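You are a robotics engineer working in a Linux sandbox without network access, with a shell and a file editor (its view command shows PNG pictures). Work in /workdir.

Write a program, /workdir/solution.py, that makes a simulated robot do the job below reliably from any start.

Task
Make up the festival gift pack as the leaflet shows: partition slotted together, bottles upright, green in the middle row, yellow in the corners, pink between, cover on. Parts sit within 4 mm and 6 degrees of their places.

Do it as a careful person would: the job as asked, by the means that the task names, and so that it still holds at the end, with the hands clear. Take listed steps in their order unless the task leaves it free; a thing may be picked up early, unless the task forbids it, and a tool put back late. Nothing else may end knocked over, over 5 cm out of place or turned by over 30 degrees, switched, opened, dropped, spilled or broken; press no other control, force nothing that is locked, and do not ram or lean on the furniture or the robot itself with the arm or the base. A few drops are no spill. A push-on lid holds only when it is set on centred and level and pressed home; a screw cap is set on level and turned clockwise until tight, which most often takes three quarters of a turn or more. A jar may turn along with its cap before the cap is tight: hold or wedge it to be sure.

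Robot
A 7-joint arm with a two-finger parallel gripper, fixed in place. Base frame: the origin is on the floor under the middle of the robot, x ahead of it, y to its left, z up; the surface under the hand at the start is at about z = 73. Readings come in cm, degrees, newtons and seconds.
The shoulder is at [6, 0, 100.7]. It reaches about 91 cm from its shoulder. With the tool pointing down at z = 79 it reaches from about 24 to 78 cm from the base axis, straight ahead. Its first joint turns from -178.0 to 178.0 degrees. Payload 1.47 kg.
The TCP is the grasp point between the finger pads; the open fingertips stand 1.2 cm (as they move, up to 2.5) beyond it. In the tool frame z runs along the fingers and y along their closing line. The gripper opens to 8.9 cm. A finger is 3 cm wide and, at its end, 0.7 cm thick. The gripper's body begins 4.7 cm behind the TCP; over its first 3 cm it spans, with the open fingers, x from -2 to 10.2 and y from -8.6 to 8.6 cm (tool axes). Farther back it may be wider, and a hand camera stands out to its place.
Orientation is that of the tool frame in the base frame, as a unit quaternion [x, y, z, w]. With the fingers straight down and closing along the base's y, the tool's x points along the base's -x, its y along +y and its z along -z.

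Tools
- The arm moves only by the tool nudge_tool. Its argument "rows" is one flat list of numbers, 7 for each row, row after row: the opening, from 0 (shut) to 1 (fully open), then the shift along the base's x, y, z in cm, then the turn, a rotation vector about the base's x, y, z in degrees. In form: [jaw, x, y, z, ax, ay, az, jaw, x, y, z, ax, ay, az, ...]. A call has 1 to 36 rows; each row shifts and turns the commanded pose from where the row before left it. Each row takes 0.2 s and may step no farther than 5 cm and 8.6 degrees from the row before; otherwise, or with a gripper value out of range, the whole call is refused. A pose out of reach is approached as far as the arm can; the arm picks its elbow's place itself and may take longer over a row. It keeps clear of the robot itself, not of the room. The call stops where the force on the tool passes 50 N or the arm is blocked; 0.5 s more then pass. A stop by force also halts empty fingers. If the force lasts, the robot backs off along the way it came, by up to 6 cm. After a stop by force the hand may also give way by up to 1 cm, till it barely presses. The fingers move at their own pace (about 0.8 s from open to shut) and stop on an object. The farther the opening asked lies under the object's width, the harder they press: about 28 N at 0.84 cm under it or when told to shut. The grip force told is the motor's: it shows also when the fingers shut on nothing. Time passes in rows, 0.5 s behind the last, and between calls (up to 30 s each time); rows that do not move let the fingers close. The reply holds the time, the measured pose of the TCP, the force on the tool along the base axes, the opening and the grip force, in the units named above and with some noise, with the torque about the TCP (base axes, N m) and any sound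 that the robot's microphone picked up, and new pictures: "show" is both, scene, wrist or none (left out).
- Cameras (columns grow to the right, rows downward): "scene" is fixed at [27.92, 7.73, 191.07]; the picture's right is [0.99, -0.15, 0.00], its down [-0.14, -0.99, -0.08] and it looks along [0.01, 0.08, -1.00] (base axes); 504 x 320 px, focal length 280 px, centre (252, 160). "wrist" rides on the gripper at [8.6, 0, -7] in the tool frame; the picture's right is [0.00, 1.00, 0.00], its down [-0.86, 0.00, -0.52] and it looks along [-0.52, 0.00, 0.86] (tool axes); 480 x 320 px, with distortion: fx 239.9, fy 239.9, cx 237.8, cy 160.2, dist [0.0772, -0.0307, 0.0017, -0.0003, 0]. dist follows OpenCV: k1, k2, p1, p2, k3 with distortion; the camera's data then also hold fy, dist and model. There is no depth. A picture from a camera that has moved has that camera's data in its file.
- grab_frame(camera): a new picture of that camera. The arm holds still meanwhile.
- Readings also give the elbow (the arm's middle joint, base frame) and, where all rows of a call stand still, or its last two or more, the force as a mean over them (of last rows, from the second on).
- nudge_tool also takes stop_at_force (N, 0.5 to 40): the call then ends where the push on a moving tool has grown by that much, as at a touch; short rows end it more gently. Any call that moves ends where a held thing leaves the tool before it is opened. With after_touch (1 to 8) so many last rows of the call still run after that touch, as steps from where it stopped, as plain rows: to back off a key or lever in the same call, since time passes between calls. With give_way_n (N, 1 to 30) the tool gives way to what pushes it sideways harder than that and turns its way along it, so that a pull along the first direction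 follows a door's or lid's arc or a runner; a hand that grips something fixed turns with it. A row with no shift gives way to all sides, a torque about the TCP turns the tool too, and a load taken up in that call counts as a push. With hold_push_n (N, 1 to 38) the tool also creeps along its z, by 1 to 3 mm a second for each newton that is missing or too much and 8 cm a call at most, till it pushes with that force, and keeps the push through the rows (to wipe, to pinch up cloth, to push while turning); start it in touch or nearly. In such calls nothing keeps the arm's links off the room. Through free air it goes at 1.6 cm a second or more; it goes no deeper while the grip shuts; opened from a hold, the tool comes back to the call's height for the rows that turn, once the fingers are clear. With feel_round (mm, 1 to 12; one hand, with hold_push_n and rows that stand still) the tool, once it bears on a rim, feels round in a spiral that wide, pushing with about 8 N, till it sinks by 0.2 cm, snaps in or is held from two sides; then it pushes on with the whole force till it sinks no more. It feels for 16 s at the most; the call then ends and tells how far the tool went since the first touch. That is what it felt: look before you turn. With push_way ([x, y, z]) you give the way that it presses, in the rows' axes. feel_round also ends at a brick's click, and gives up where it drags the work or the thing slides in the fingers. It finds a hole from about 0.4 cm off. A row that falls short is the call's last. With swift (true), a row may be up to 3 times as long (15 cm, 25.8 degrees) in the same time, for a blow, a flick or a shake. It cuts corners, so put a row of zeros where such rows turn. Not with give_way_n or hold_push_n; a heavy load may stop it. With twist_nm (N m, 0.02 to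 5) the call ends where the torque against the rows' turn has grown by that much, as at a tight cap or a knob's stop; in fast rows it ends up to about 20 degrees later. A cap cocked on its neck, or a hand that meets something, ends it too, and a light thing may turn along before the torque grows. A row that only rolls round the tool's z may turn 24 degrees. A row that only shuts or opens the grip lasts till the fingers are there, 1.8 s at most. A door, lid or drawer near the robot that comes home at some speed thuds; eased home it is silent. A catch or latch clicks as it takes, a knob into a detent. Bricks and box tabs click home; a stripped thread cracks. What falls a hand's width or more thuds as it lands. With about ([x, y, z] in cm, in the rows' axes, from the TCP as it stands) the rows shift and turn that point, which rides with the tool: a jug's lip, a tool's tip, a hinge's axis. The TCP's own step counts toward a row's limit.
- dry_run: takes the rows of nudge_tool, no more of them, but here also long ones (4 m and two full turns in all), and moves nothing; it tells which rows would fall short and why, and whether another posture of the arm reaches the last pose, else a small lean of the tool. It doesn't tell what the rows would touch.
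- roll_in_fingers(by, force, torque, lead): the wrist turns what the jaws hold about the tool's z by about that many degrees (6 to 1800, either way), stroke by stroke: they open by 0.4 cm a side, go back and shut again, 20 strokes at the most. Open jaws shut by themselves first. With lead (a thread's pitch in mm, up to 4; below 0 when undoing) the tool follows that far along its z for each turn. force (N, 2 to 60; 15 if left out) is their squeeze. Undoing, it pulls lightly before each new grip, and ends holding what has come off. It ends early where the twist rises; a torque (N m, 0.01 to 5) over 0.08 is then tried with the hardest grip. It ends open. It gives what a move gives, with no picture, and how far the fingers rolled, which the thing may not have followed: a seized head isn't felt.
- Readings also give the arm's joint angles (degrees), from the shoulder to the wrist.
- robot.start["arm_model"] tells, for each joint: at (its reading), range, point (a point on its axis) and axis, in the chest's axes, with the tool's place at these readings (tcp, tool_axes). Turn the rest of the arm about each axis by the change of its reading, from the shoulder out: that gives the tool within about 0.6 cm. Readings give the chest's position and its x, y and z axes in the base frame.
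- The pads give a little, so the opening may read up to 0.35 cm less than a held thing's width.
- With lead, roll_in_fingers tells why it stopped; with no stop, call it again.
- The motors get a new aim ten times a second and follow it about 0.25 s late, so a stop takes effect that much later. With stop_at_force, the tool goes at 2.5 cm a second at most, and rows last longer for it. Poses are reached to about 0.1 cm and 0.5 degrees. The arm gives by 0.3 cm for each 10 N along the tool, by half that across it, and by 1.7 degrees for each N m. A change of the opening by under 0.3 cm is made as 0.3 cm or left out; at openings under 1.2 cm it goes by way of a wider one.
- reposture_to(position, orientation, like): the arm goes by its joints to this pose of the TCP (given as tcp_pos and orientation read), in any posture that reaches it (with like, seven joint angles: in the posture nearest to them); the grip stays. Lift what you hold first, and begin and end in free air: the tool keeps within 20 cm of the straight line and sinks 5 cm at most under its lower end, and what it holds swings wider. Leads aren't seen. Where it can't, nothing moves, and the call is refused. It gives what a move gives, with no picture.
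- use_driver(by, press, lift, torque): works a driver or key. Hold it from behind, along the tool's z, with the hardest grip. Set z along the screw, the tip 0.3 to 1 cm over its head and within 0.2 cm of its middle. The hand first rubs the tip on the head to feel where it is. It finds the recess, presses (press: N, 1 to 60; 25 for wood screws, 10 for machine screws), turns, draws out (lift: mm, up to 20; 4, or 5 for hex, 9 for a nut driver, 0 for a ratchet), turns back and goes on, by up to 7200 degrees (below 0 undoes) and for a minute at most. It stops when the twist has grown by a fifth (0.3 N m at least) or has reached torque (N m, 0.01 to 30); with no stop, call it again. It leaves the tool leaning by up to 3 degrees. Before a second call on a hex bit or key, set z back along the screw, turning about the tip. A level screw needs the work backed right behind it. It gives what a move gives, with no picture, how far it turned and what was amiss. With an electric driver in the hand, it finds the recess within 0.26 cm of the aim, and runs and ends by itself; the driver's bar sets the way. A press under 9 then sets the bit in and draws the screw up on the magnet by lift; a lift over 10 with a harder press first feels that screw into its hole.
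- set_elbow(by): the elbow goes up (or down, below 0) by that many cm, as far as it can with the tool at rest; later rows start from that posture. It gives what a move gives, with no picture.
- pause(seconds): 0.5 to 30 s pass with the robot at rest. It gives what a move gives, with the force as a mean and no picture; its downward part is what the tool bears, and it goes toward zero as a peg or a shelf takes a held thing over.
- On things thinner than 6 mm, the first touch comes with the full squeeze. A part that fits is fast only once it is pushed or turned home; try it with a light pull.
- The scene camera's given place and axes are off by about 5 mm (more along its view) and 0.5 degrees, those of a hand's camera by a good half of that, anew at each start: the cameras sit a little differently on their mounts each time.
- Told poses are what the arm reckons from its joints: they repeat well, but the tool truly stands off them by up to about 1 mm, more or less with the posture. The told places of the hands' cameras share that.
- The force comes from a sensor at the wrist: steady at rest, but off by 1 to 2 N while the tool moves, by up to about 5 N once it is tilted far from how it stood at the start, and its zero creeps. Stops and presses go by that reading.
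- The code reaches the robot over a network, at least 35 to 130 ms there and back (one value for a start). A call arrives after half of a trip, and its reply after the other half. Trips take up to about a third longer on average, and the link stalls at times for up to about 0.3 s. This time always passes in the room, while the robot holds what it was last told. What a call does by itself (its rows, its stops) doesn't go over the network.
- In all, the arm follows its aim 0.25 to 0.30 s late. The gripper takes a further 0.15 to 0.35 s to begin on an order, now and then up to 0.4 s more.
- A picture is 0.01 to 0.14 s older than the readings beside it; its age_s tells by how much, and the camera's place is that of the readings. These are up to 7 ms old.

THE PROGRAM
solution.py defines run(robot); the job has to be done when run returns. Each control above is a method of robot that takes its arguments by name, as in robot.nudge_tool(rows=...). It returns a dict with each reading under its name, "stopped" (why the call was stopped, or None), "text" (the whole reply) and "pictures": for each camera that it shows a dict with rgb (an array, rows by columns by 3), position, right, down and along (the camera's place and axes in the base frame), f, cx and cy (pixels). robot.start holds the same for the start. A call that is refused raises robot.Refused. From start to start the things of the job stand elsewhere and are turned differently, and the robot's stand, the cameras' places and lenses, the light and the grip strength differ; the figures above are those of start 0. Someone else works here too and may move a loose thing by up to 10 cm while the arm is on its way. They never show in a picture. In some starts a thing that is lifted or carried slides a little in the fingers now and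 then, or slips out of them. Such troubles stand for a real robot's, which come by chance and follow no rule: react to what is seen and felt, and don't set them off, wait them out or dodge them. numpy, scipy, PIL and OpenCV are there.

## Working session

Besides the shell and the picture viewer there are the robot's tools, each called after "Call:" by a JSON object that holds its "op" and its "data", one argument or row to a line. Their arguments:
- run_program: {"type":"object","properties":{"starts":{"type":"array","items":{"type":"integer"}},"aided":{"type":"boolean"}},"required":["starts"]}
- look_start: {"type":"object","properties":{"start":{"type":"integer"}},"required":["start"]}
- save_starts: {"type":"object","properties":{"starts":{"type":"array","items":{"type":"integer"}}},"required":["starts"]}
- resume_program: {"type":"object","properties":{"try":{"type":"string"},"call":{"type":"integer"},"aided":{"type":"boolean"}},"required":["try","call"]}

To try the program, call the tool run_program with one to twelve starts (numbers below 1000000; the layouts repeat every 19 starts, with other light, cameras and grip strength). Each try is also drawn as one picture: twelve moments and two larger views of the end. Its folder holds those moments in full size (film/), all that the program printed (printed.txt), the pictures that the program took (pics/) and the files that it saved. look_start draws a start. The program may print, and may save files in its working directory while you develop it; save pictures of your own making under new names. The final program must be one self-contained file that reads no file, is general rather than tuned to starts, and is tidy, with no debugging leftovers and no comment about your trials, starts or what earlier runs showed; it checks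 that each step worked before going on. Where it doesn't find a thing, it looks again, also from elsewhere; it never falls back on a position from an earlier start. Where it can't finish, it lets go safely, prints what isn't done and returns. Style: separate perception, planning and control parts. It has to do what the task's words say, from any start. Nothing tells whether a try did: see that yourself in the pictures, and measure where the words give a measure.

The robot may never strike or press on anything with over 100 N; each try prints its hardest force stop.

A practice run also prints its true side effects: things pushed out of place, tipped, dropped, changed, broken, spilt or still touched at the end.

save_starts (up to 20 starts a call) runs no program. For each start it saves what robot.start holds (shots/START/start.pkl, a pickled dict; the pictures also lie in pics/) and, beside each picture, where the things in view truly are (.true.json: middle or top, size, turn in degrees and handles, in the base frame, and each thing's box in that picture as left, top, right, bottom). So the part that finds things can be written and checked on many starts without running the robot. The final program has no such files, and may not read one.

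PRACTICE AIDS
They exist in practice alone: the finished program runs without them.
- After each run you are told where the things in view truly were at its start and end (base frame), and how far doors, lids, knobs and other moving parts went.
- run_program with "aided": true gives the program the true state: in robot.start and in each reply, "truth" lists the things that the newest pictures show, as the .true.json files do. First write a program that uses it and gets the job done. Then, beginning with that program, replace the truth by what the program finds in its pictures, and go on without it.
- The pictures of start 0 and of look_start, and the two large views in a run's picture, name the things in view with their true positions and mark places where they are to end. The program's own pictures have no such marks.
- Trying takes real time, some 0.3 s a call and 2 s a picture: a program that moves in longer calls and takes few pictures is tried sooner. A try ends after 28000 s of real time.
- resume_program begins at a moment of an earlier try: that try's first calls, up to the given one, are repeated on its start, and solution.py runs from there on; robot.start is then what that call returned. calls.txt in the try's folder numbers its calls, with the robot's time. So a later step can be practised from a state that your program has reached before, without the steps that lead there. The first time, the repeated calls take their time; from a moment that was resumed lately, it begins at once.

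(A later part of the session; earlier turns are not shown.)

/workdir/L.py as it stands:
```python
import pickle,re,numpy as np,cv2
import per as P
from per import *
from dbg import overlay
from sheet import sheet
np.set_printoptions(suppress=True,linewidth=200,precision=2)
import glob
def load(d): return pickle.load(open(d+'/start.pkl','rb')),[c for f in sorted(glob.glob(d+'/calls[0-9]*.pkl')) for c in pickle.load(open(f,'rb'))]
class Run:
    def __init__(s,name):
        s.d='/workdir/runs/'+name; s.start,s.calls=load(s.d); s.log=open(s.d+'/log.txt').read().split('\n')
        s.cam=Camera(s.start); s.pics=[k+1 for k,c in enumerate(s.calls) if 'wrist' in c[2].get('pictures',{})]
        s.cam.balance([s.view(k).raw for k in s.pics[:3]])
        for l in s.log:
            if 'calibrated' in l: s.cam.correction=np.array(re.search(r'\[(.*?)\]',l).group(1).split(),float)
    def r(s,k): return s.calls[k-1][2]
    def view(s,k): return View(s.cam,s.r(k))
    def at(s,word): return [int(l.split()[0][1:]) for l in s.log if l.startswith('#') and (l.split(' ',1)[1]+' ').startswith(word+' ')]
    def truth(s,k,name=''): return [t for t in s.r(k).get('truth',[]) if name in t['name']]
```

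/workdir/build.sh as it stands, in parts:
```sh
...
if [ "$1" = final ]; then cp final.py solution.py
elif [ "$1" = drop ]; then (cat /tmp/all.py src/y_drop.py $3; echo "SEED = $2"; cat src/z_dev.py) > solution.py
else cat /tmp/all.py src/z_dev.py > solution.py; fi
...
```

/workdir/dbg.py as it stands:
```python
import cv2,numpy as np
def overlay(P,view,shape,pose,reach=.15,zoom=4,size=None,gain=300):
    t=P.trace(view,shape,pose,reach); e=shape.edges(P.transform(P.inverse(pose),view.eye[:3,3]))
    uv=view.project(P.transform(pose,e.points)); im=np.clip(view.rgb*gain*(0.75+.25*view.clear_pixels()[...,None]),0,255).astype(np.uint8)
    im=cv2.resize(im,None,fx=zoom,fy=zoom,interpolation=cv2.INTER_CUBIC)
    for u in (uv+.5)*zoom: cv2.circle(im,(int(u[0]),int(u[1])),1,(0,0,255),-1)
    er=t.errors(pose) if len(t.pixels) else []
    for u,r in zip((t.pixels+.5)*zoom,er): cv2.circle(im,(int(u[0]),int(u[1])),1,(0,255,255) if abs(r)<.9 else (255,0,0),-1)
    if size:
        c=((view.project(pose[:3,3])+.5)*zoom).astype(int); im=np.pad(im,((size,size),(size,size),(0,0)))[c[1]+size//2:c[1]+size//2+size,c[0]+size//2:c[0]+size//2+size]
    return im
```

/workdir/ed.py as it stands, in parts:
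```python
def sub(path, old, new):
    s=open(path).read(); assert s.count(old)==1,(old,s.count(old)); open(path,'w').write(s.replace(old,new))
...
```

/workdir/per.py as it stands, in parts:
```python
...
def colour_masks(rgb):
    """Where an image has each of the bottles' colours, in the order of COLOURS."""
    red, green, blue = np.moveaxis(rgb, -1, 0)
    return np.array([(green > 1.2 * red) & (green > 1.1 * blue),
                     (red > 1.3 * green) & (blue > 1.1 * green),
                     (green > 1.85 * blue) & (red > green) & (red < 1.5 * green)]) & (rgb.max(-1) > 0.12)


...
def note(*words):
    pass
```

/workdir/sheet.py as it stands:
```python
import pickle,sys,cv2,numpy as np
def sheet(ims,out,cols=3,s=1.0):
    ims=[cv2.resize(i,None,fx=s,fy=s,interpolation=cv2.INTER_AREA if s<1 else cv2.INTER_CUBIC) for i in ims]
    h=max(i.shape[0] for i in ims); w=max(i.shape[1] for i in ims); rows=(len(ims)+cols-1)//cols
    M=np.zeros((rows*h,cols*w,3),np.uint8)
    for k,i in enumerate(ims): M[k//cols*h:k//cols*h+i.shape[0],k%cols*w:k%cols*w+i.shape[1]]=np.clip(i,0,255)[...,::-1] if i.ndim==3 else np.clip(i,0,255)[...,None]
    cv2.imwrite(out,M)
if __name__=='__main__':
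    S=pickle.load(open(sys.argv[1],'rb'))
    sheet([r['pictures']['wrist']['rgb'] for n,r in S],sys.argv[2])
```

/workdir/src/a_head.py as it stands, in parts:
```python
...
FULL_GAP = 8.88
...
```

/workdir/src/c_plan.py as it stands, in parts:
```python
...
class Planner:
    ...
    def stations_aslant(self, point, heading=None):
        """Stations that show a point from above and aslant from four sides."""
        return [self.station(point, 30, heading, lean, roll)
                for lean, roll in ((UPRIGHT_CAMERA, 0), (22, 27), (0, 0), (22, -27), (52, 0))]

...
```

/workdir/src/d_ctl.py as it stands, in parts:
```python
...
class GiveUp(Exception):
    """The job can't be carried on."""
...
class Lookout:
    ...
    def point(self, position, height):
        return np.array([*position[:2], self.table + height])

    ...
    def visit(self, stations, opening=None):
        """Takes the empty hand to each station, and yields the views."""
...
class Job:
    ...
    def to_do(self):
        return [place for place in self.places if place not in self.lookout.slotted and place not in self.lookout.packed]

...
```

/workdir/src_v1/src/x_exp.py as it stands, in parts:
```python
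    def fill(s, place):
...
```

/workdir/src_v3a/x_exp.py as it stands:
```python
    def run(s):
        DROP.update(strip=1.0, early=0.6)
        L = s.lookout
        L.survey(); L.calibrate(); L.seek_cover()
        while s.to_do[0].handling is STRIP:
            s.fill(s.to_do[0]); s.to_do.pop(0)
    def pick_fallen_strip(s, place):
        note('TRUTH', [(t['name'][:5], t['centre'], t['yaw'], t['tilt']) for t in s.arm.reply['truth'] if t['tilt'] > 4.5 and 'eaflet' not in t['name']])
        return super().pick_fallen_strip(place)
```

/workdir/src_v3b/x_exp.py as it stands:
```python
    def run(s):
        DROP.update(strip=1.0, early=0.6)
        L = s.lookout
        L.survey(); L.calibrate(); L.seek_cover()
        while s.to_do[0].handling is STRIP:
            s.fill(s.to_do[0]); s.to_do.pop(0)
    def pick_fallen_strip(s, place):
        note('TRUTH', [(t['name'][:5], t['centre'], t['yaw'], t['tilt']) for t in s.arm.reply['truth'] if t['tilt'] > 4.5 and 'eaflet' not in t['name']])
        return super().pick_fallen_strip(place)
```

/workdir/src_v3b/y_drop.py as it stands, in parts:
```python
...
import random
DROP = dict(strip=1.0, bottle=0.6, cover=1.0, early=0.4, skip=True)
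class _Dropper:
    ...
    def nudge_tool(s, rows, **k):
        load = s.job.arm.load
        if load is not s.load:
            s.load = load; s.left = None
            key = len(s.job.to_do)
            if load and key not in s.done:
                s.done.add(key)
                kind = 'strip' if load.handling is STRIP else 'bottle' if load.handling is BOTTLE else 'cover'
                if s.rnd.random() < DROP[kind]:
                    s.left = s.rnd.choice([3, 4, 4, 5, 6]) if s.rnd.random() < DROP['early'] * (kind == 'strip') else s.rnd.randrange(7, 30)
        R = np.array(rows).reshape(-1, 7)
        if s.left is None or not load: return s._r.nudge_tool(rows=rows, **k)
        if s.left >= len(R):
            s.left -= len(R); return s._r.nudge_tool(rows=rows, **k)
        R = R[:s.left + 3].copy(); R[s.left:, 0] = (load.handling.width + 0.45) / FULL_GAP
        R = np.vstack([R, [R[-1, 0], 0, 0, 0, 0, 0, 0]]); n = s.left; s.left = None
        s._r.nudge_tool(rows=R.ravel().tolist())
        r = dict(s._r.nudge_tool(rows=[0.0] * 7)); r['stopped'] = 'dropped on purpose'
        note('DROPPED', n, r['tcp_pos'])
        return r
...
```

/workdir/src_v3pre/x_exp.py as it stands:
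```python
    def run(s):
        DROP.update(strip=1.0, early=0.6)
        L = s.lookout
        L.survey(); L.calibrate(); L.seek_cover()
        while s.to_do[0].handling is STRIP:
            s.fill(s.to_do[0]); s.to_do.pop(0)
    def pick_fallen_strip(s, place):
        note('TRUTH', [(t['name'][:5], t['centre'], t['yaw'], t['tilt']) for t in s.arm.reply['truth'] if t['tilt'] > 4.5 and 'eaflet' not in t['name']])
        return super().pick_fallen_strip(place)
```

```bash
cd /workdir; python - <<'E'
from ed import *
sub('src/x_exp.py',"s.fill(s.to_do[0]); s.to_do.pop(0)","s.fill(s.to_do[0])")
sub('src/y_drop.py',"DROP = dict(strip=1.0, bottle=0.6, cover=1.0, early=0.4, skip=True)","DROP = dict(strip=1.0, bottle=0.6, cover=1.0, early=0.4, only=None, rows=(7, 30))")
sub('src/y_drop.py',"if s.rnd.random() < DROP[kind]:","if s.rnd.random() < DROP[kind] if DROP['only'] is None else key in DROP['only']:")
sub('src/y_drop.py',"s.rnd.randrange(7, 30)","s.rnd.randrange(*DROP['rows'])")
E
cat > src/x_bot.py <<'E'
    def run(s):
        rnd = s.arm.robot.rnd
        DROP.update(only=[rnd.randrange(2, 14)], rows=(11, 30))
        super().run()
    def withdraw(s):
        super().withdraw()
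        if len(s.to_do) in DROP['only'] and not hasattr(s, 'seen'):
            s.seen = True; L = s.lookout
            crate, base = np.median(L.crate, 0), L.base[:3, 3]
            for spot in (crate, (crate + base) / 2, base):
                list(L.visit(s.planner.stations_aslant(L.point(spot, 8)), FULL_GAP))
                note('SHOTS')
            note('TRUTH', [(t['name'][:5], t['centre'], t['yaw'], t['tilt']) for t in s.arm.reply['truth'] if (t['tilt'] > 4.5 or t['centre'][2] > 81) and 'eaflet' not in t['name']])
            raise GiveUp('enough')
E
./build.sh drop 1 src/x_bot.py; tail -c 200 src/y_drop.py
```

```text
'] = 'dropped on purpose'
        note('DROPPED', n, r['tcp_pos'])
        return r
_Job = Job
class Job(_Job):
    def __init__(s, robot):
        d = _Dropper(robot); super().__init__(d); d.job = s
```

Call:
{"op": "run_program", "data": {
  "starts": [0,1,2,3,4,5,6,7,8,9,10,11],
  "aided": true
}}

```text
start 0: the program ran to its end; ended at 366 s after 147 calls; force stops 0; side effects: none; picture: runs/039_start0/film.png
truly, at the start (base frame, cm): gift pack base middle [31.3, 34.1, 76.0], turned 71.0 degrees; gift pack cover middle [16.3, 65.4, 79.5], turned -38.0 degrees; long partition strip middle [8.3, 55.0, 76.8], turned -38.0 degrees; long partition strip middle [9.7, 56.8, 76.8], turned -38.0 degrees; short partition strip middle [4.1, 49.6, 76.8], turned -38.0 degrees; short partition strip middle [5.5, 51.4, 76.8], turned -38.0 degrees; short partition strip middle [6.9, 53.2, 76.8], turned -38.0 degrees; mango sherbet bottle middle [49.2, 1.7, 80.0], turned 72.0 degrees; rose sherbet bottle middle [54.8, -4.0, 80.0], turned 63.0 degrees; rose sherbet bottle middle [60.3, 1.3, 80.0], turned 45.0 degrees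; mango sherbet bottle middle [54.6, 7.0, 80.0], turned 54.0 degrees; khus sherbet bottle middle [41.6, 7.7, 80.0], turned -62.0 degrees; khus sherbet bottle middle [48.9, 14.6, 80.0], turned 51.0 degrees; khus sherbet bottle middle [54.5, 18.0, 80.0], turned 45.0 degrees; khus sherbet bottle middle [59.9, 23.4, 80.0], turned 27.0 degrees; mango sherbet bottle middle [60.1, 12.3, 80.0], turned 36.0 degrees
truly, at the end (base frame, cm): gift pack base middle [31.3, 34.2, 76.0], turned 71.0 degrees; gift pack cover middle [16.3, 65.3, 79.5], turned -38.0 degrees; long partition strip middle [28.8, 35.1, 76.8], turned -109.0 degrees; long partition strip middle [33.8, 33.4, 76.8], turned -109.0 degrees; short partition strip middle [31.3, 34.3, 76.8], turned 161.0 degrees; short partition strip middle [33.1, 39.3, 76.8], turned 161.0 degrees; short partition strip middle [29.5, 29.2, 76.8], turned 160.0 degrees; mango sherbet bottle middle [49.2, 1.7, 80.0], turned 72.0 degrees; rose sherbet bottle middle [54.8, -4.0, 80.0], turned 63.0 degrees; rose sherbet bottle middle [60.3, 1.3, 80.0], turned 45.0 degrees; mango sherbet bottle middle [54.6, 7.0, 80.0], turned 54.0 degrees; khus sherbet bottle middle [41.6, 7.7, 80.0], turned -62.0 degrees; khus sherbet bottle middle [30.5, 31.5, 80.0], turned 78.0 degrees; khus sherbet bottle middle [54.5, 18.0, 80.0], turned 45.0 degrees; khus sherbet bottle middle [59.9, 23.4, 80.0], turned 27.0 degrees; mango sherbet bottle middle [60.1, 12.3, 80.0], turned 36.0 degrees
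green bottle: the part slipped out of the fingers
Stopped: enough.
Not put in place: green bottle, green bottle, green bottle, green bottle, pink bottle, pink bottle, pink bottle, pink bottle, yellow bottle, yellow bottle, yellow bottle, yellow bottle, cover

start 1: the program ran to its end; ended at 622 s after 246 calls; force stops 0; side effects: none; picture: runs/039_start1/film.png
truly, at the start (base frame, cm): gift pack base middle [30.6, 48.5, 76.0], turned -130.0 degrees; gift pack cover middle [13.9, 79.0, 79.5], turned -44.0 degrees; long partition strip middle [4.9, 69.5, 76.8], turned -44.0 degrees; long partition strip middle [6.5, 71.2, 76.8], turned -44.0 degrees; short partition strip middle [0.1, 64.5, 76.8], turned -44.0 degrees; short partition strip middle [1.7, 66.2, 76.8], turned -44.0 degrees; short partition strip middle [3.3, 67.9, 76.8], turned -44.0 degrees; mango sherbet bottle middle [45.9, 14.9, 80.0], turned 66.0 degrees; rose sherbet bottle middle [52.5, 8.5, 80.0], turned -124.0 degrees; rose sherbet bottle middle [56.8, 13.4, 80.0], turned 39.0 degrees; mango sherbet bottle middle [51.8, 19.7, 80.0], turned 48.0 degrees; khus sherbet bottle middle [40.9, 21.2, 80.0], turned 12.0 degrees; khus sherbet bottle middle [46.8, 25.9, 80.0], turned 57.0 degrees; khus sherbet bottle middle [52.8, 30.6, 80.0], turned 39.0 degrees; khus sherbet bottle middle [58.7, 35.4, 80.0], turned 21.0 degrees; mango sherbet bottle middle [57.8, 24.4, 80.0], turned 30.0 degrees
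truly, at the end (base frame, cm): gift pack base middle [30.6, 48.5, 76.0], turned -130.0 degrees; gift pack cover middle [13.9, 79.0, 79.5], turned -44.0 degrees; long partition strip middle [28.6, 50.2, 76.8], turned -130.0 degrees; long partition strip middle [32.7, 46.8, 76.8], turned -130.0 degrees; short partition strip middle [30.7, 48.5, 76.8], turned -40.0 degrees; short partition strip middle [34.1, 52.6, 76.8], turned -40.0 degrees; short partition strip middle [27.2, 44.4, 76.8], turned -40.0 degrees; mango sherbet bottle middle [45.9, 14.9, 80.0], turned 66.0 degrees; rose sherbet bottle middle [52.5, 8.4, 80.0], turned -123.0 degrees; rose sherbet bottle middle [24.8, 49.8, 80.0], turned 94.0 degrees; mango sherbet bottle middle [51.8, 19.7, 80.0], turned 48.0 degrees; khus sherbet bottle middle [25.4, 42.3, 80.0], turned 46.0 degrees; khus sherbet bottle middle [29.0, 46.4, 80.0], turned 89.0 degrees; khus sherbet bottle middle [32.3, 50.5, 80.0], turned 69.0 degrees; khus sherbet bottle middle [35.6, 54.5, 80.0], turned 48.0 degrees; mango sherbet bottle middle [57.8, 24.4, 80.0], turned 30.0 degrees
pink bottle: the part slipped out of the fingers
Stopped: enough.
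Not put in place: pink bottle, pink bottle, yellow bottle, yellow bottle, yellow bottle, yellow bottle, cover

start 2: the program ran to its end; ended at 416 s after 167 calls; force stops 0; side effects: none; picture: runs/039_start2/film.png
truly, at the start (base frame, cm): gift pack base middle [45.7, -1.2, 76.0], turned -86.0 degrees; gift pack cover middle [53.4, 32.1, 79.5], turned -89.0 degrees; long partition strip middle [40.3, 32.0, 76.8], turned -89.0 degrees; long partition strip middle [42.6, 32.0, 76.8], turned -89.0 degrees; short partition strip middle [33.4, 31.9, 76.8], turned -89.0 degrees; short partition strip middle [35.7, 31.9, 76.8], turned -89.0 degrees; short partition strip middle [38.0, 31.9, 76.8], turned -89.0 degrees; mango sherbet bottle middle [33.8, -33.6, 80.0], turned 39.0 degrees; rose sherbet bottle middle [33.9, -43.0, 80.0], turned -175.0 degrees; rose sherbet bottle middle [42.9, -39.9, 80.0], turned 12.0 degrees; mango sherbet bottle middle [41.3, -32.1, 80.0], turned 21.0 degrees; khus sherbet bottle middle [32.2, -25.8, 80.0], turned -15.0 degrees; khus sherbet bottle middle [39.6, -24.2, 80.0], turned 30.0 degrees; khus sherbet bottle middle [47.1, -22.7, 80.0], turned 12.0 degrees; khus sherbet bottle middle [54.5, -21.1, 80.0], turned -6.0 degrees; mango sherbet bottle middle [48.7, -30.5, 80.0], turned 3.0 degrees
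truly, at the end (base frame, cm): gift pack base middle [45.7, -1.2, 76.0], turned -86.0 degrees; gift pack cover middle [53.4, 32.1, 79.5], turned -89.0 degrees; long partition strip middle [48.3, -1.0, 76.8], turned 94.0 degrees; long partition strip middle [43.1, -1.4, 76.8], turned 94.0 degrees; short partition strip middle [45.7, -1.2, 76.8], turned -175.0 degrees; short partition strip middle [46.1, -6.5, 76.8], turned -175.0 degrees; short partition strip middle [45.3, 4.0, 76.8], turned -176.0 degrees; mango sherbet bottle middle [33.8, -33.6, 80.0], turned 39.0 degrees; rose sherbet bottle middle [33.9, -43.0, 80.0], turned -175.0 degrees; rose sherbet bottle middle [42.9, -39.9, 80.0], turned 12.0 degrees; mango sherbet bottle middle [41.3, -32.1, 80.0], turned 21.0 degrees; khus sherbet bottle middle [32.2, -25.8, 80.0], turned -15.0 degrees; khus sherbet bottle middle [39.6, -24.2, 80.0], turned 30.0 degrees; khus sherbet bottle middle [45.3, 1.5, 80.0], turned 43.0 degrees; khus sherbet bottle middle [46.0, -3.8, 80.0], turned 12.0 degrees; mango sherbet bottle middle [48.7, -30.5, 80.0], turned 3.0 degrees
green bottle: the part slipped out of the fingers
Stopped: enough.
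Not put in place: green bottle, green bottle, green bottle, pink bottle, pink bottle, pink bottle, pink bottle, yellow bottle, yellow bottle, yellow bottle, yellow bottle, cover

start 3: the program ran to its end; ended at 1036 s after 417 calls; force stops 0; side effects: none; picture: runs/039_start3/film.png
truly, at the start (base frame, cm): gift pack base middle [32.9, 51.5, 76.0], turned 107.0 degrees; gift pack cover middle [14.8, 80.3, 79.5], turned -39.0 degrees; long partition strip middle [6.6, 70.1, 76.8], turned -39.0 degrees; long partition strip middle [8.0, 71.9, 76.8], turned -39.0 degrees; short partition strip middle [2.3, 64.7, 76.8], turned -39.0 degrees; short partition strip middle [3.7, 66.5, 76.8], turned -39.0 degrees; short partition strip middle [5.2, 68.3, 76.8], turned -39.0 degrees; mango sherbet bottle middle [44.6, 20.2, 80.0], turned 20.0 degrees; rose sherbet bottle middle [50.6, 13.6, 80.0], turned 57.0 degrees; rose sherbet bottle middle [56.5, 18.4, 80.0], turned 39.0 degrees; mango sherbet bottle middle [51.4, 24.6, 80.0], turned 48.0 degrees; khus sherbet bottle middle [40.4, 26.0, 80.0], turned 12.0 degrees; khus sherbet bottle middle [46.3, 30.8, 80.0], turned 57.0 degrees; khus sherbet bottle middle [52.2, 35.6, 80.0], turned 39.0 degrees; khus sherbet bottle middle [56.5, 40.9, 80.0], turned -122.0 degrees; mango sherbet bottle middle [57.1, 31.4, 80.0], turned -140.0 degrees
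truly, at the end (base frame, cm): gift pack base middle [32.9, 51.5, 76.0], turned 107.0 degrees; gift pack cover middle [14.7, 80.3, 79.5], turned -39.0 degrees; long partition strip middle [35.4, 52.2, 76.8], turned -73.0 degrees; long partition strip middle [30.4, 50.7, 76.8], turned -73.0 degrees; short partition strip middle [32.9, 51.4, 76.8], turned -163.0 degrees; short partition strip middle [34.5, 46.4, 76.8], turned -163.0 degrees; short partition strip middle [31.3, 56.5, 76.8], turned -163.0 degrees; mango sherbet bottle middle [41.0, 35.7, 75.2], turned 113.0 degrees; rose sherbet bottle middle [27.1, 52.4, 80.0], turned 109.0 degrees; rose sherbet bottle middle [37.1, 55.5, 80.0], turned 80.0 degrees; mango sherbet bottle middle [40.3, 45.4, 80.0], turned 72.0 degrees; khus sherbet bottle middle [35.3, 43.9, 80.0], turned 32.0 degrees; khus sherbet bottle middle [32.0, 54.0, 80.0], turned 87.0 degrees; khus sherbet bottle middle [33.6, 48.9, 80.0], turned 63.0 degrees; khus sherbet bottle middle [30.5, 59.0, 80.0], turned -94.0 degrees; mango sherbet bottle middle [35.5, 60.5, 80.0], turned -108.0 degrees
long strip: the part slipped out of the fingers
short strip: the part slipped out of the fingers
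short strip: the part slipped out of the fingers
yellow bottle: the part slipped out of the fingers
Stopped: enough.
Not put in place: yellow bottle, yellow bottle, cover

start 4: the program ran to its end; ended at 835 s after 341 calls; force stops 0; side effects: none; picture: runs/039_start4/film.png
truly, at the start (base frame, cm): gift pack base middle [30.3, 38.8, 76.0], turned -145.0 degrees; gift pack cover middle [18.5, 64.2, 79.5], turned -47.0 degrees; long partition strip middle [8.8, 55.4, 76.8], turned -47.0 degrees; long partition strip middle [10.5, 56.9, 76.8], turned -47.0 degrees; short partition strip middle [3.8, 50.7, 76.8], turned -47.0 degrees; short partition strip middle [5.4, 52.2, 76.8], turned -47.0 degrees; short partition strip middle [7.1, 53.8, 76.8], turned -47.0 degrees; mango sherbet bottle middle [53.8, -0.3, 80.0], turned 82.0 degrees; rose sherbet bottle middle [60.3, -4.9, 80.0], turned 73.0 degrees; rose sherbet bottle middle [64.7, 1.4, 80.0], turned 55.0 degrees; mango sherbet bottle middle [58.1, 5.9, 80.0], turned 64.0 degrees; khus sherbet bottle middle [47.2, 4.2, 80.0], turned 28.0 degrees; khus sherbet bottle middle [51.5, 10.5, 80.0], turned 73.0 degrees; khus sherbet bottle middle [55.8, 16.7, 80.0], turned 55.0 degrees; khus sherbet bottle middle [60.2, 23.0, 80.0], turned 37.0 degrees; mango sherbet bottle middle [62.4, 12.2, 80.0], turned 46.0 degrees
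truly, at the end (base frame, cm): gift pack base middle [30.3, 38.8, 76.0], turned -145.0 degrees; gift pack cover middle [18.5, 64.2, 79.5], turned -47.0 degrees; long partition strip middle [28.7, 40.9, 76.8], turned -145.0 degrees; long partition strip middle [31.8, 36.6, 76.8], turned -145.0 degrees; short partition strip middle [30.3, 38.8, 76.8], turned -55.0 degrees; short partition strip middle [34.6, 41.8, 76.8], turned -55.0 degrees; short partition strip middle [25.9, 35.7, 76.8], turned -55.0 degrees; mango sherbet bottle middle [53.8, -0.3, 80.0], turned 82.0 degrees; rose sherbet bottle middle [35.6, 36.0, 80.0], turned 130.0 degrees; rose sherbet bottle middle [31.1, 32.9, 80.0], turned 106.0 degrees; mango sherbet bottle middle [49.5, 27.4, 75.2], turned 106.0 degrees; khus sherbet bottle middle [36.8, 43.4, 80.0], turned 77.0 degrees; khus sherbet bottle middle [23.8, 34.2, 80.0], turned 124.0 degrees; khus sherbet bottle middle [28.1, 37.3, 80.0], turned 96.0 degrees; khus sherbet bottle middle [32.5, 40.4, 80.0], turned 70.0 degrees; mango sherbet bottle middle [20.7, 38.4, 80.0], turned 103.0 degrees
green bottle: the part slipped out of the fingers
pink bottle: the part slipped out of the fingers
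yellow bottle: the part slipped out of the fingers
Stopped: enough.
Not put in place: yellow bottle, yellow bottle, cover

start 5: the program ran to its end; ended at 431 s after 179 calls; force stops 0; side effects: none; picture: runs/039_start5/film.png
truly, at the start (base frame, cm): gift pack base middle [43.1, 45.7, 76.0], turned -143.0 degrees; gift pack cover middle [23.2, 69.7, 79.5], turned -44.0 degrees; long partition strip middle [14.1, 60.4, 76.8], turned -44.0 degrees; long partition strip middle [15.7, 62.0, 76.8], turned -44.0 degrees; short partition strip middle [9.2, 55.5, 76.8], turned -44.0 degrees; short partition strip middle [10.9, 57.1, 76.8], turned -44.0 degrees; short partition strip middle [12.5, 58.7, 76.8], turned -44.0 degrees; mango sherbet bottle middle [53.0, 16.7, 80.0], turned 76.0 degrees; rose sherbet bottle middle [58.4, 9.9, 80.0], turned 126.0 degrees; rose sherbet bottle middle [64.0, 17.1, 80.0], turned 49.0 degrees; mango sherbet bottle middle [58.0, 22.4, 80.0], turned 58.0 degrees; khus sherbet bottle middle [47.0, 22.0, 80.0], turned 22.0 degrees; khus sherbet bottle middle [52.0, 27.7, 80.0], turned 67.0 degrees; khus sherbet bottle middle [57.0, 33.4, 80.0], turned 49.0 degrees; khus sherbet bottle middle [62.0, 39.1, 80.0], turned 31.0 degrees; mango sherbet bottle middle [63.0, 28.1, 80.0], turned 40.0 degrees
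truly, at the end (base frame, cm): gift pack base middle [43.1, 45.7, 76.0], turned -143.0 degrees; gift pack cover middle [23.3, 69.7, 79.5], turned -44.0 degrees; long partition strip middle [41.6, 47.8, 76.8], turned -144.0 degrees; long partition strip middle [44.7, 43.6, 76.8], turned -143.0 degrees; short partition strip middle [43.2, 45.7, 76.8], turned -54.0 degrees; short partition strip middle [47.4, 48.9, 76.8], turned -53.0 degrees; short partition strip middle [38.9, 42.5, 76.8], turned -54.0 degrees; mango sherbet bottle middle [53.0, 16.7, 80.0], turned 76.0 degrees; rose sherbet bottle middle [58.4, 9.9, 80.0], turned 126.0 degrees; rose sherbet bottle middle [64.0, 17.1, 80.0], turned 49.0 degrees; mango sherbet bottle middle [58.0, 22.4, 80.0], turned 58.0 degrees; khus sherbet bottle middle [47.0, 22.0, 80.0], turned 22.0 degrees; khus sherbet bottle middle [45.2, 47.2, 80.0], turned 87.0 degrees; khus sherbet bottle middle [40.9, 44.1, 80.0], turned 67.0 degrees; khus sherbet bottle middle [55.0, 41.5, 79.8], turned 6.0 degrees; mango sherbet bottle middle [63.0, 28.1, 80.0], turned 40.0 degrees
green bottle: the part slipped out of the fingers
Stopped: enough.
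Not put in place: green bottle, green bottle, pink bottle, pink bottle, pink bottle, pink bottle, yellow bottle, yellow bottle, yellow bottle, yellow bottle, cover

start 6: the program ran to its end; ended at 522 s after 211 calls; force stops 0; side effects: none; picture: runs/039_start6/film.png
truly, at the start (base frame, cm): gift pack base middle [33.3, 37.3, 76.0], turned 41.0 degrees; gift pack cover middle [15.6, 65.8, 79.5], turned -45.0 degrees; long partition strip middle [6.3, 56.6, 76.8], turned -45.0 degrees; long partition strip middle [7.9, 58.2, 76.8], turned -45.0 degrees; short partition strip middle [1.4, 51.7, 76.8], turned -45.0 degrees; short partition strip middle [3.0, 53.3, 76.8], turned -45.0 degrees; short partition strip middle [4.7, 55.0, 76.8], turned -45.0 degrees; mango sherbet bottle middle [47.6, 6.8, 80.0], turned 74.0 degrees; rose sherbet bottle middle [53.9, -0.4, 80.0], turned 155.0 degrees; rose sherbet bottle middle [58.6, 7.0, 80.0], turned 47.0 degrees; mango sherbet bottle middle [52.7, 12.4, 80.0], turned 56.0 degrees; khus sherbet bottle middle [41.7, 12.2, 80.0], turned 20.0 degrees; khus sherbet bottle middle [46.8, 17.8, 80.0], turned 65.0 degrees; khus sherbet bottle middle [51.9, 23.4, 80.0], turned 47.0 degrees; khus sherbet bottle middle [57.1, 29.0, 80.0], turned 29.0 degrees; mango sherbet bottle middle [57.8, 18.0, 80.0], turned 38.0 degrees
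truly, at the end (base frame, cm): gift pack base middle [33.3, 37.3, 76.0], turned 41.0 degrees; gift pack cover middle [15.6, 65.8, 79.5], turned -45.0 degrees; long partition strip middle [31.6, 39.3, 76.8], turned -139.0 degrees; long partition strip middle [35.1, 35.3, 76.8], turned -139.0 degrees; short partition strip middle [33.4, 37.3, 76.8], turned -49.0 degrees; short partition strip middle [37.4, 40.8, 76.8], turned -48.0 degrees; short partition strip middle [29.4, 33.7, 76.8], turned -48.0 degrees; mango sherbet bottle middle [47.6, 6.8, 80.0], turned 74.0 degrees; rose sherbet bottle middle [53.9, -0.4, 80.0], turned 155.0 degrees; rose sherbet bottle middle [58.6, 7.0, 80.0], turned 47.0 degrees; mango sherbet bottle middle [52.7, 12.4, 80.0], turned 56.0 degrees; khus sherbet bottle middle [39.3, 42.6, 80.0], turned 53.0 degrees; khus sherbet bottle middle [35.4, 39.0, 80.0], turned 96.0 degrees; khus sherbet bottle middle [31.3, 35.5, 80.0], turned 77.0 degrees; khus sherbet bottle middle [27.3, 32.0, 80.0], turned 56.0 degrees; mango sherbet bottle middle [57.8, 18.0, 80.0], turned 38.0 degrees
pink bottle: the part slipped out of the fingers
Stopped: enough.
Not put in place: pink bottle, pink bottle, pink bottle, pink bottle, yellow bottle, yellow bottle, yellow bottle, yellow bottle, cover

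start 7: the program ran to its end; ended at 407 s after 166 calls; force stops 0; side effects: none; picture: runs/039_start7/film.png
truly, at the start (base frame, cm): gift pack base middle [40.9, 34.5, 76.0], turned -134.0 degrees; gift pack cover middle [28.0, 64.9, 79.5], turned -63.0 degrees; long partition strip middle [16.3, 58.9, 76.8], turned -63.0 degrees; long partition strip middle [18.4, 60.0, 76.8], turned -63.0 degrees; short partition strip middle [10.2, 55.8, 76.8], turned -63.0 degrees; short partition strip middle [12.3, 56.8, 76.8], turned -63.0 degrees; short partition strip middle [14.3, 57.9, 76.8], turned -63.0 degrees; mango sherbet bottle middle [57.6, 4.7, 80.0], turned -44.0 degrees; rose sherbet bottle middle [63.5, 0.8, 80.0], turned 59.0 degrees; rose sherbet bottle middle [69.3, 5.8, 80.0], turned 41.0 degrees; mango sherbet bottle middle [64.0, 11.9, 80.0], turned 50.0 degrees; khus sherbet bottle middle [53.0, 12.9, 80.0], turned 14.0 degrees; khus sherbet bottle middle [58.7, 17.9, 80.0], turned 59.0 degrees; khus sherbet bottle middle [64.5, 22.9, 80.0], turned 41.0 degrees; khus sherbet bottle middle [70.2, 27.9, 80.0], turned 23.0 degrees; mango sherbet bottle middle [69.7, 16.9, 80.0], turned 32.0 degrees
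truly, at the end (base frame, cm): gift pack base middle [40.8, 34.6, 76.0], turned -134.0 degrees; gift pack cover middle [28.0, 64.9, 79.5], turned -63.0 degrees; long partition strip middle [38.9, 36.5, 76.8], turned -134.0 degrees; long partition strip middle [42.8, 32.9, 76.8], turned -134.0 degrees; short partition strip middle [40.8, 34.7, 76.8], turned 136.0 degrees; short partition strip middle [44.5, 38.6, 76.8], turned 136.0 degrees; short partition strip middle [37.1, 30.9, 76.8], turned 136.0 degrees; mango sherbet bottle middle [57.6, 4.7, 80.0], turned -44.0 degrees; rose sherbet bottle middle [63.5, 0.8, 80.0], turned 59.0 degrees; rose sherbet bottle middle [69.3, 5.8, 80.0], turned 41.0 degrees; mango sherbet bottle middle [64.0, 11.9, 80.0], turned 50.0 degrees; khus sherbet bottle middle [51.3, 27.7, 77.9], turned 66.0 degrees; khus sherbet bottle middle [38.9, 32.6, 80.0], turned 86.0 degrees; khus sherbet bottle middle [64.5, 22.9, 80.0], turned 41.0 degrees; khus sherbet bottle middle [70.2, 27.9, 80.0], turned 23.0 degrees; mango sherbet bottle middle [69.7, 16.9, 80.0], turned 32.0 degrees
green bottle: the part slipped out of the fingers
Stopped: enough.
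Not put in place: green bottle, green bottle, green bottle, pink bottle, pink bottle, pink bottle, pink bottle, yellow bottle, yellow bottle, yellow bottle, yellow bottle, cover

start 8: the program ran to its end; ended at 555 s after 227 calls; force stops 0; side effects: none; picture: runs/039_start8/film.png
truly, at the start (base frame, cm): gift pack base middle [56.9, 15.6, 76.0], turned -16.0 degrees; gift pack cover middle [61.3, 47.9, 79.5], turned 79.0 degrees; long partition strip middle [47.6, 46.3, 76.8], turned -102.0 degrees; long partition strip middle [49.9, 45.8, 76.8], turned -102.0 degrees; short partition strip middle [40.9, 47.7, 76.8], turned -102.0 degrees; short partition strip middle [43.1, 47.2, 76.8], turned -102.0 degrees; short partition strip middle [45.4, 46.7, 76.8], turned -102.0 degrees; mango sherbet bottle middle [41.8, -11.6, 80.0], turned 20.0 degrees; rose sherbet bottle middle [40.9, -19.6, 80.0], turned 11.0 degrees; rose sherbet bottle middle [48.5, -20.5, 80.0], turned -7.0 degrees; mango sherbet bottle middle [49.4, -12.5, 80.0], turned 2.0 degrees; khus sherbet bottle middle [42.8, -3.7, 80.0], turned -34.0 degrees; khus sherbet bottle middle [50.3, -4.6, 80.0], turned 11.0 degrees; khus sherbet bottle middle [57.9, -5.4, 80.0], turned -7.0 degrees; khus sherbet bottle middle [65.4, -6.3, 80.0], turned -25.0 degrees; mango sherbet bottle middle [56.9, -13.4, 80.0], turned -16.0 degrees
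truly, at the end (base frame, cm): gift pack base middle [56.9, 15.6, 76.0], turned -16.0 degrees; gift pack cover middle [61.2, 47.9, 79.5], turned 79.0 degrees; long partition strip middle [57.5, 18.1, 76.8], turned 164.0 degrees; long partition strip middle [56.1, 13.0, 76.8], turned 164.0 degrees; short partition strip middle [56.8, 15.6, 76.8], turned -106.0 degrees; short partition strip middle [61.9, 14.1, 76.8], turned -106.0 degrees; short partition strip middle [51.7, 17.1, 76.8], turned -106.0 degrees; mango sherbet bottle middle [41.8, -11.6, 80.0], turned 20.0 degrees; rose sherbet bottle middle [40.9, -19.6, 80.0], turned 11.0 degrees; rose sherbet bottle middle [53.7, -9.6, 76.0], turned 7.0 degrees; mango sherbet bottle middle [48.9, -12.2, 80.0], turned 7.0 degrees; khus sherbet bottle middle [64.4, 13.4, 80.0], turned -15.0 degrees; khus sherbet bottle middle [59.4, 14.9, 80.0], turned 33.0 degrees; khus sherbet bottle middle [54.3, 16.3, 80.0], turned 19.0 degrees; khus sherbet bottle middle [49.1, 17.8, 80.0], turned 4.0 degrees; mango sherbet bottle middle [62.5, -8.4, 76.0], turned -51.0 degrees
pink bottle: the part slipped out of the fingers
Stopped: enough.
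Not put in place: pink bottle, pink bottle, pink bottle, yellow bottle, yellow bottle, yellow bottle, yellow bottle, cover

start 9: the program ran to its end; ended at 805 s after 337 calls; force stops 0; side effects: none; picture: runs/039_start9/film.png
truly, at the start (base frame, cm): gift pack base middle [28.6, 41.9, 76.0], turned -51.0 degrees; gift pack cover middle [16.9, 72.5, 79.5], turned -42.0 degrees; long partition strip middle [8.1, 62.8, 76.8], turned -42.0 degrees; long partition strip middle [9.7, 64.5, 76.8], turned -42.0 degrees; short partition strip middle [3.5, 57.7, 76.8], turned -42.0 degrees; short partition strip middle [5.0, 59.4, 76.8], turned -42.0 degrees; short partition strip middle [6.6, 61.1, 76.8], turned -42.0 degrees; mango sherbet bottle middle [44.5, 17.3, 80.0], turned 74.0 degrees; rose sherbet bottle middle [49.9, 9.5, 80.0], turned 9.0 degrees; rose sherbet bottle middle [55.5, 17.3, 80.0], turned 47.0 degrees; mango sherbet bottle middle [49.7, 22.8, 80.0], turned 56.0 degrees; khus sherbet bottle middle [38.7, 22.8, 80.0], turned 20.0 degrees; khus sherbet bottle middle [43.9, 28.3, 80.0], turned 65.0 degrees; khus sherbet bottle middle [49.1, 33.8, 80.0], turned 47.0 degrees; khus sherbet bottle middle [54.3, 39.4, 80.0], turned 29.0 degrees; mango sherbet bottle middle [54.9, 28.3, 80.0], turned 38.0 degrees
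truly, at the end (base frame, cm): gift pack base middle [28.6, 42.0, 76.0], turned -51.0 degrees; gift pack cover middle [16.9, 72.5, 79.5], turned -42.0 degrees; long partition strip middle [30.6, 43.6, 76.8], turned -51.0 degrees; long partition strip middle [26.5, 40.3, 76.8], turned -51.0 degrees; short partition strip middle [28.5, 41.9, 76.8], turned -141.0 degrees; short partition strip middle [31.9, 37.8, 76.8], turned -141.0 degrees; short partition strip middle [25.2, 46.0, 76.8], turned -141.0 degrees; mango sherbet bottle middle [39.5, 33.9, 79.7], turned 81.0 degrees; rose sherbet bottle middle [22.8, 40.7, 80.0], turned 63.0 degrees; rose sherbet bottle middle [31.1, 47.4, 80.0], turned 89.0 degrees; mango sherbet bottle middle [27.8, 51.4, 80.0], turned 95.0 degrees; khus sherbet bottle middle [30.3, 39.8, 80.0], turned 44.0 degrees; khus sherbet bottle middle [26.9, 44.0, 80.0], turned 93.0 degrees; khus sherbet bottle middle [23.6, 48.0, 80.0], turned 79.0 degrees; khus sherbet bottle middle [33.5, 35.7, 80.0], turned 42.0 degrees; mango sherbet bottle middle [54.9, 28.3, 80.0], turned 38.0 degrees
short strip: the part slipped out of the fingers
green bottle: the part slipped out of the fingers
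yellow bottle: the part slipped out of the fingers
Stopped: enough.
Not put in place: yellow bottle, yellow bottle, yellow bottle, cover

start 10: the program ran to its end; ended at 735 s after 306 calls; force stops 0; side effects: none; picture: runs/039_start10/film.png
truly, at the start (base frame, cm): gift pack base middle [32.2, 34.4, 76.0], turned -51.0 degrees; gift pack cover middle [15.1, 64.0, 79.5], turned -42.0 degrees; long partition strip middle [6.4, 54.2, 76.8], turned -42.0 degrees; long partition strip middle [7.9, 55.9, 76.8], turned -42.0 degrees; short partition strip middle [1.8, 49.1, 76.8], turned -42.0 degrees; short partition strip middle [3.3, 50.8, 76.8], turned -42.0 degrees; short partition strip middle [4.8, 52.5, 76.8], turned -42.0 degrees; mango sherbet bottle middle [44.7, 3.4, 80.0], turned 157.0 degrees; rose sherbet bottle middle [51.3, -0.2, 80.0], turned 65.0 degrees; rose sherbet bottle middle [56.5, 5.3, 80.0], turned 47.0 degrees; mango sherbet bottle middle [50.6, 10.8, 80.0], turned 56.0 degrees; khus sherbet bottle middle [38.3, 10.7, 80.0], turned 43.0 degrees; khus sherbet bottle middle [44.8, 16.3, 80.0], turned 65.0 degrees; khus sherbet bottle middle [50.0, 21.8, 80.0], turned 47.0 degrees; khus sherbet bottle middle [55.2, 27.3, 80.0], turned 29.0 degrees; mango sherbet bottle middle [55.8, 16.3, 80.0], turned 38.0 degrees
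truly, at the end (base frame, cm): gift pack base middle [32.2, 34.4, 76.0], turned -51.0 degrees; gift pack cover middle [15.0, 63.9, 79.5], turned -42.0 degrees; long partition strip middle [34.3, 36.0, 76.8], turned -51.0 degrees; long partition strip middle [30.2, 32.7, 76.8], turned -51.0 degrees; short partition strip middle [32.2, 34.3, 76.8], turned -141.0 degrees; short partition strip middle [35.6, 30.2, 76.8], turned -141.0 degrees; short partition strip middle [28.9, 38.4, 76.8], turned -141.0 degrees; mango sherbet bottle middle [44.7, 3.4, 80.0], turned 157.0 degrees; rose sherbet bottle middle [29.7, 28.9, 80.0], turned 115.0 degrees; rose sherbet bottle middle [38.0, 35.5, 80.0], turned 89.0 degrees; mango sherbet bottle middle [50.6, 10.8, 80.0], turned 56.0 degrees; khus sherbet bottle middle [37.3, 28.1, 80.0], turned 67.0 degrees; khus sherbet bottle middle [33.8, 32.2, 80.0], turned 91.0 degrees; khus sherbet bottle middle [30.5, 36.4, 80.0], turned 76.0 degrees; khus sherbet bottle middle [27.3, 40.6, 80.0], turned 62.0 degrees; mango sherbet bottle middle [52.5, 36.1, 75.2], turned 128.0 degrees
long strip: the part slipped out of the fingers
yellow bottle: the part slipped out of the fingers
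Stopped: enough.
Not put in place: yellow bottle, yellow bottle, yellow bottle, yellow bottle, cover

start 11: the program ran to its end; ended at 472 s after 195 calls; force stops 0; side effects: none; picture: runs/039_start11/film.png
truly, at the start (base frame, cm): gift pack base middle [34.8, 30.1, 76.0], turned 4.0 degrees; gift pack cover middle [22.2, 59.7, 79.5], turned -43.0 degrees; long partition strip middle [13.2, 50.1, 76.8], turned -43.0 degrees; long partition strip middle [14.8, 51.8, 76.8], turned -43.0 degrees; short partition strip middle [8.5, 45.1, 76.8], turned -43.0 degrees; short partition strip middle [10.1, 46.8, 76.8], turned -43.0 degrees; short partition strip middle [11.7, 48.5, 76.8], turned -43.0 degrees; mango sherbet bottle middle [55.1, -2.1, 80.0], turned -60.0 degrees; rose sherbet bottle middle [64.1, -8.8, 80.0], turned 49.0 degrees; rose sherbet bottle middle [68.3, -2.2, 80.0], turned 46.0 degrees; mango sherbet bottle middle [62.6, 3.4, 80.0], turned 55.0 degrees; khus sherbet bottle middle [50.1, 3.1, 80.0], turned 121.0 degrees; khus sherbet bottle middle [56.9, 9.0, 80.0], turned 64.0 degrees; khus sherbet bottle middle [62.2, 14.4, 80.0], turned 46.0 degrees; khus sherbet bottle middle [67.5, 19.8, 80.0], turned 28.0 degrees; mango sherbet bottle middle [67.9, 8.8, 80.0], turned 37.0 degrees
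truly, at the end (base frame, cm): gift pack base middle [34.8, 30.0, 76.0], turned 4.0 degrees; gift pack cover middle [22.2, 59.7, 79.5], turned -43.0 degrees; long partition strip middle [34.6, 32.7, 76.8], turned -176.0 degrees; long partition strip middle [35.0, 27.4, 76.8], turned -176.0 degrees; short partition strip middle [34.8, 30.0, 76.8], turned -86.0 degrees; short partition strip middle [40.1, 30.4, 76.8], turned -86.0 degrees; short partition strip middle [29.5, 29.6, 76.8], turned -86.0 degrees; mango sherbet bottle middle [55.1, -2.1, 80.0], turned -60.0 degrees; rose sherbet bottle middle [64.1, -8.8, 80.0], turned 49.0 degrees; rose sherbet bottle middle [68.3, -2.2, 80.0], turned 46.0 degrees; mango sherbet bottle middle [62.6, 3.4, 80.0], turned 55.0 degrees; khus sherbet bottle middle [37.4, 30.2, 80.0], turned 161.0 degrees; khus sherbet bottle middle [32.0, 29.8, 80.0], turned 103.0 degrees; khus sherbet bottle middle [26.8, 29.4, 80.0], turned 86.0 degrees; khus sherbet bottle middle [55.6, 18.8, 75.2], turned 136.0 degrees; mango sherbet bottle middle [67.9, 8.8, 80.0], turned 37.0 degrees
green bottle: the part slipped out of the fingers
Stopped: enough.
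Not put in place: green bottle, pink bottle, pink bottle, pink bottle, pink bottle, yellow bottle, yellow bottle, yellow bottle, yellow bottle, cover
```

```bash
cd /workdir; for s in 0 1 2 3 4 5 6 7 8 9 10 11; do echo "$s: $(grep -hE 'DROPPED|TRUTH' runs/039_start$s/log.txt | cut -c1-200 | tr '\n' ' ')"; done; python - <<'E'
from L import *
ims=[]
for s in range(12):
    R=Run(f'039_start{s}')
    k=R.at('SHOTS')[1]
    ks=[j for j in R.pics if j<=k][-5]
    im=np.clip(R.view(ks).rgb*255*1.1,0,255).astype(np.uint8)[...,::-1].copy(); cv2.putText(im,str(s),(5,25),0,0.9,(0,0,255),2); ims.append(im)
cv2.imwrite('v/a.png',np.vstack([np.hstack(ims[i:i+4]) for i in (0,4,8)]))
E
```

```text
0: #129 DROPPED 12 (30.45 31.70 101.35) #147 TRUTH () 
1: #228 DROPPED 12 (52.69 8.64 101.40) #246 TRUTH () 
2: #149 DROPPED 10 (45.91 -3.86 101.38) #167 TRUTH () 
3: #399 DROPPED 11 (36.30 45.71 101.45) #417 TRUTH ((mango (41.00 35.70 75.20) 113.00 90)) 
4: #323 DROPPED 11 (37.28 26.82 101.52) #341 TRUTH ((mango (49.50 27.40 75.20) 106.00 90)) 
5: #161 DROPPED 2 (52.94 40.73 101.29) #179 TRUTH ((khus  (55.00 41.50 79.80) 6.00 28)) 
6: #193 DROPPED 0 (62.77 14.70 101.42) #211 TRUTH () 
7: #148 DROPPED 6 (46.10 31.74 101.37) #166 TRUTH ((khus  (51.30 27.70 77.90) 66.00 59)) 
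8: #209 DROPPED 5 (55.45 -10.27 101.51) #227 TRUTH ((rose  (53.70 -9.60 76.00) 7.00 90) (mango (62.50 -8.40 76.00) -51.00 90)) 
9: #319 DROPPED 6 (39.63 35.82 101.48) #337 TRUTH ((mango (39.50 33.90 79.70) 81.00 27)) 
10: #288 DROPPED 8 (41.75 36.88 101.54) #306 TRUTH ((mango (52.50 36.10 75.20) 128.00 90)) 
11: #177 DROPPED 7 (47.43 29.59 101.57) #195 TRUTH ((khus  (55.60 18.80 75.20) 136.00 90)) 
```

View /workdir/v/a.png

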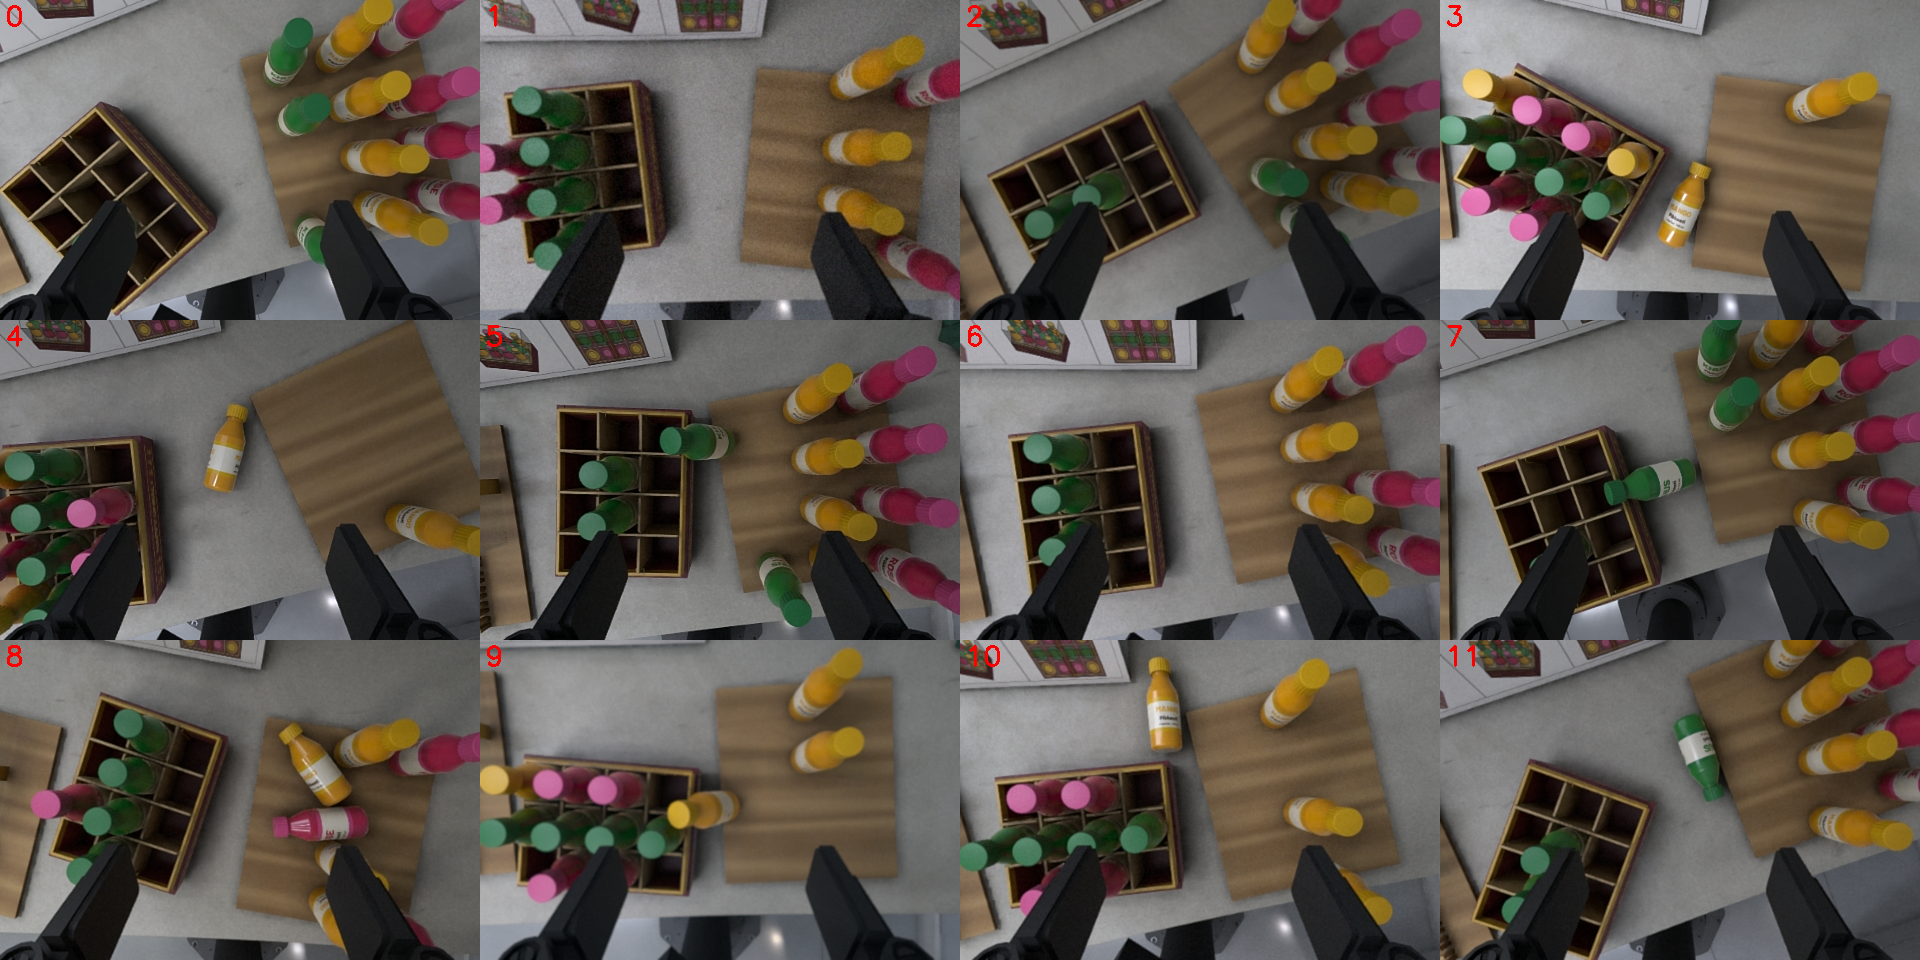

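```bash
cd /workdir; python - <<'E'
from L import *
R=Run('039_start8'); print(R.start['arm_model']['range'])
ims=[]
for s,j in ((8,0),(8,1),(7,0),(11,3),(4,2),(1,0)):
    R=Run(f'039_start{s}')
    k=R.at('SHOTS')[1]
    v=R.view([j for j in R.pics if j<=k][-5+j])
    im=np.clip(v.rgb*255*1.1,0,255).astype(np.uint8)[...,::-1].copy()
    m=colour_masks(cv2.GaussianBlur(v.rgb,(0,0),1.0))
    o=np.zeros_like(im); o[m[0]]=(0,255,0); o[m[1]]=(255,0,255); o[m[2]]=(0,255,255)
    ims.append(np.vstack([im,o]))
cv2.imwrite('v/a.png',np.vstack([np.hstack(ims[:3]),np.hstack(ims[3:])]))
E
```

```text
[[-175.0, 175.0], [-116.0, 118.0], [-175.0, 175.0], [-3.0, 181.0], [-175.0, 175.0], [-95.0, 178.0], [-175.0, 175.0]]
```

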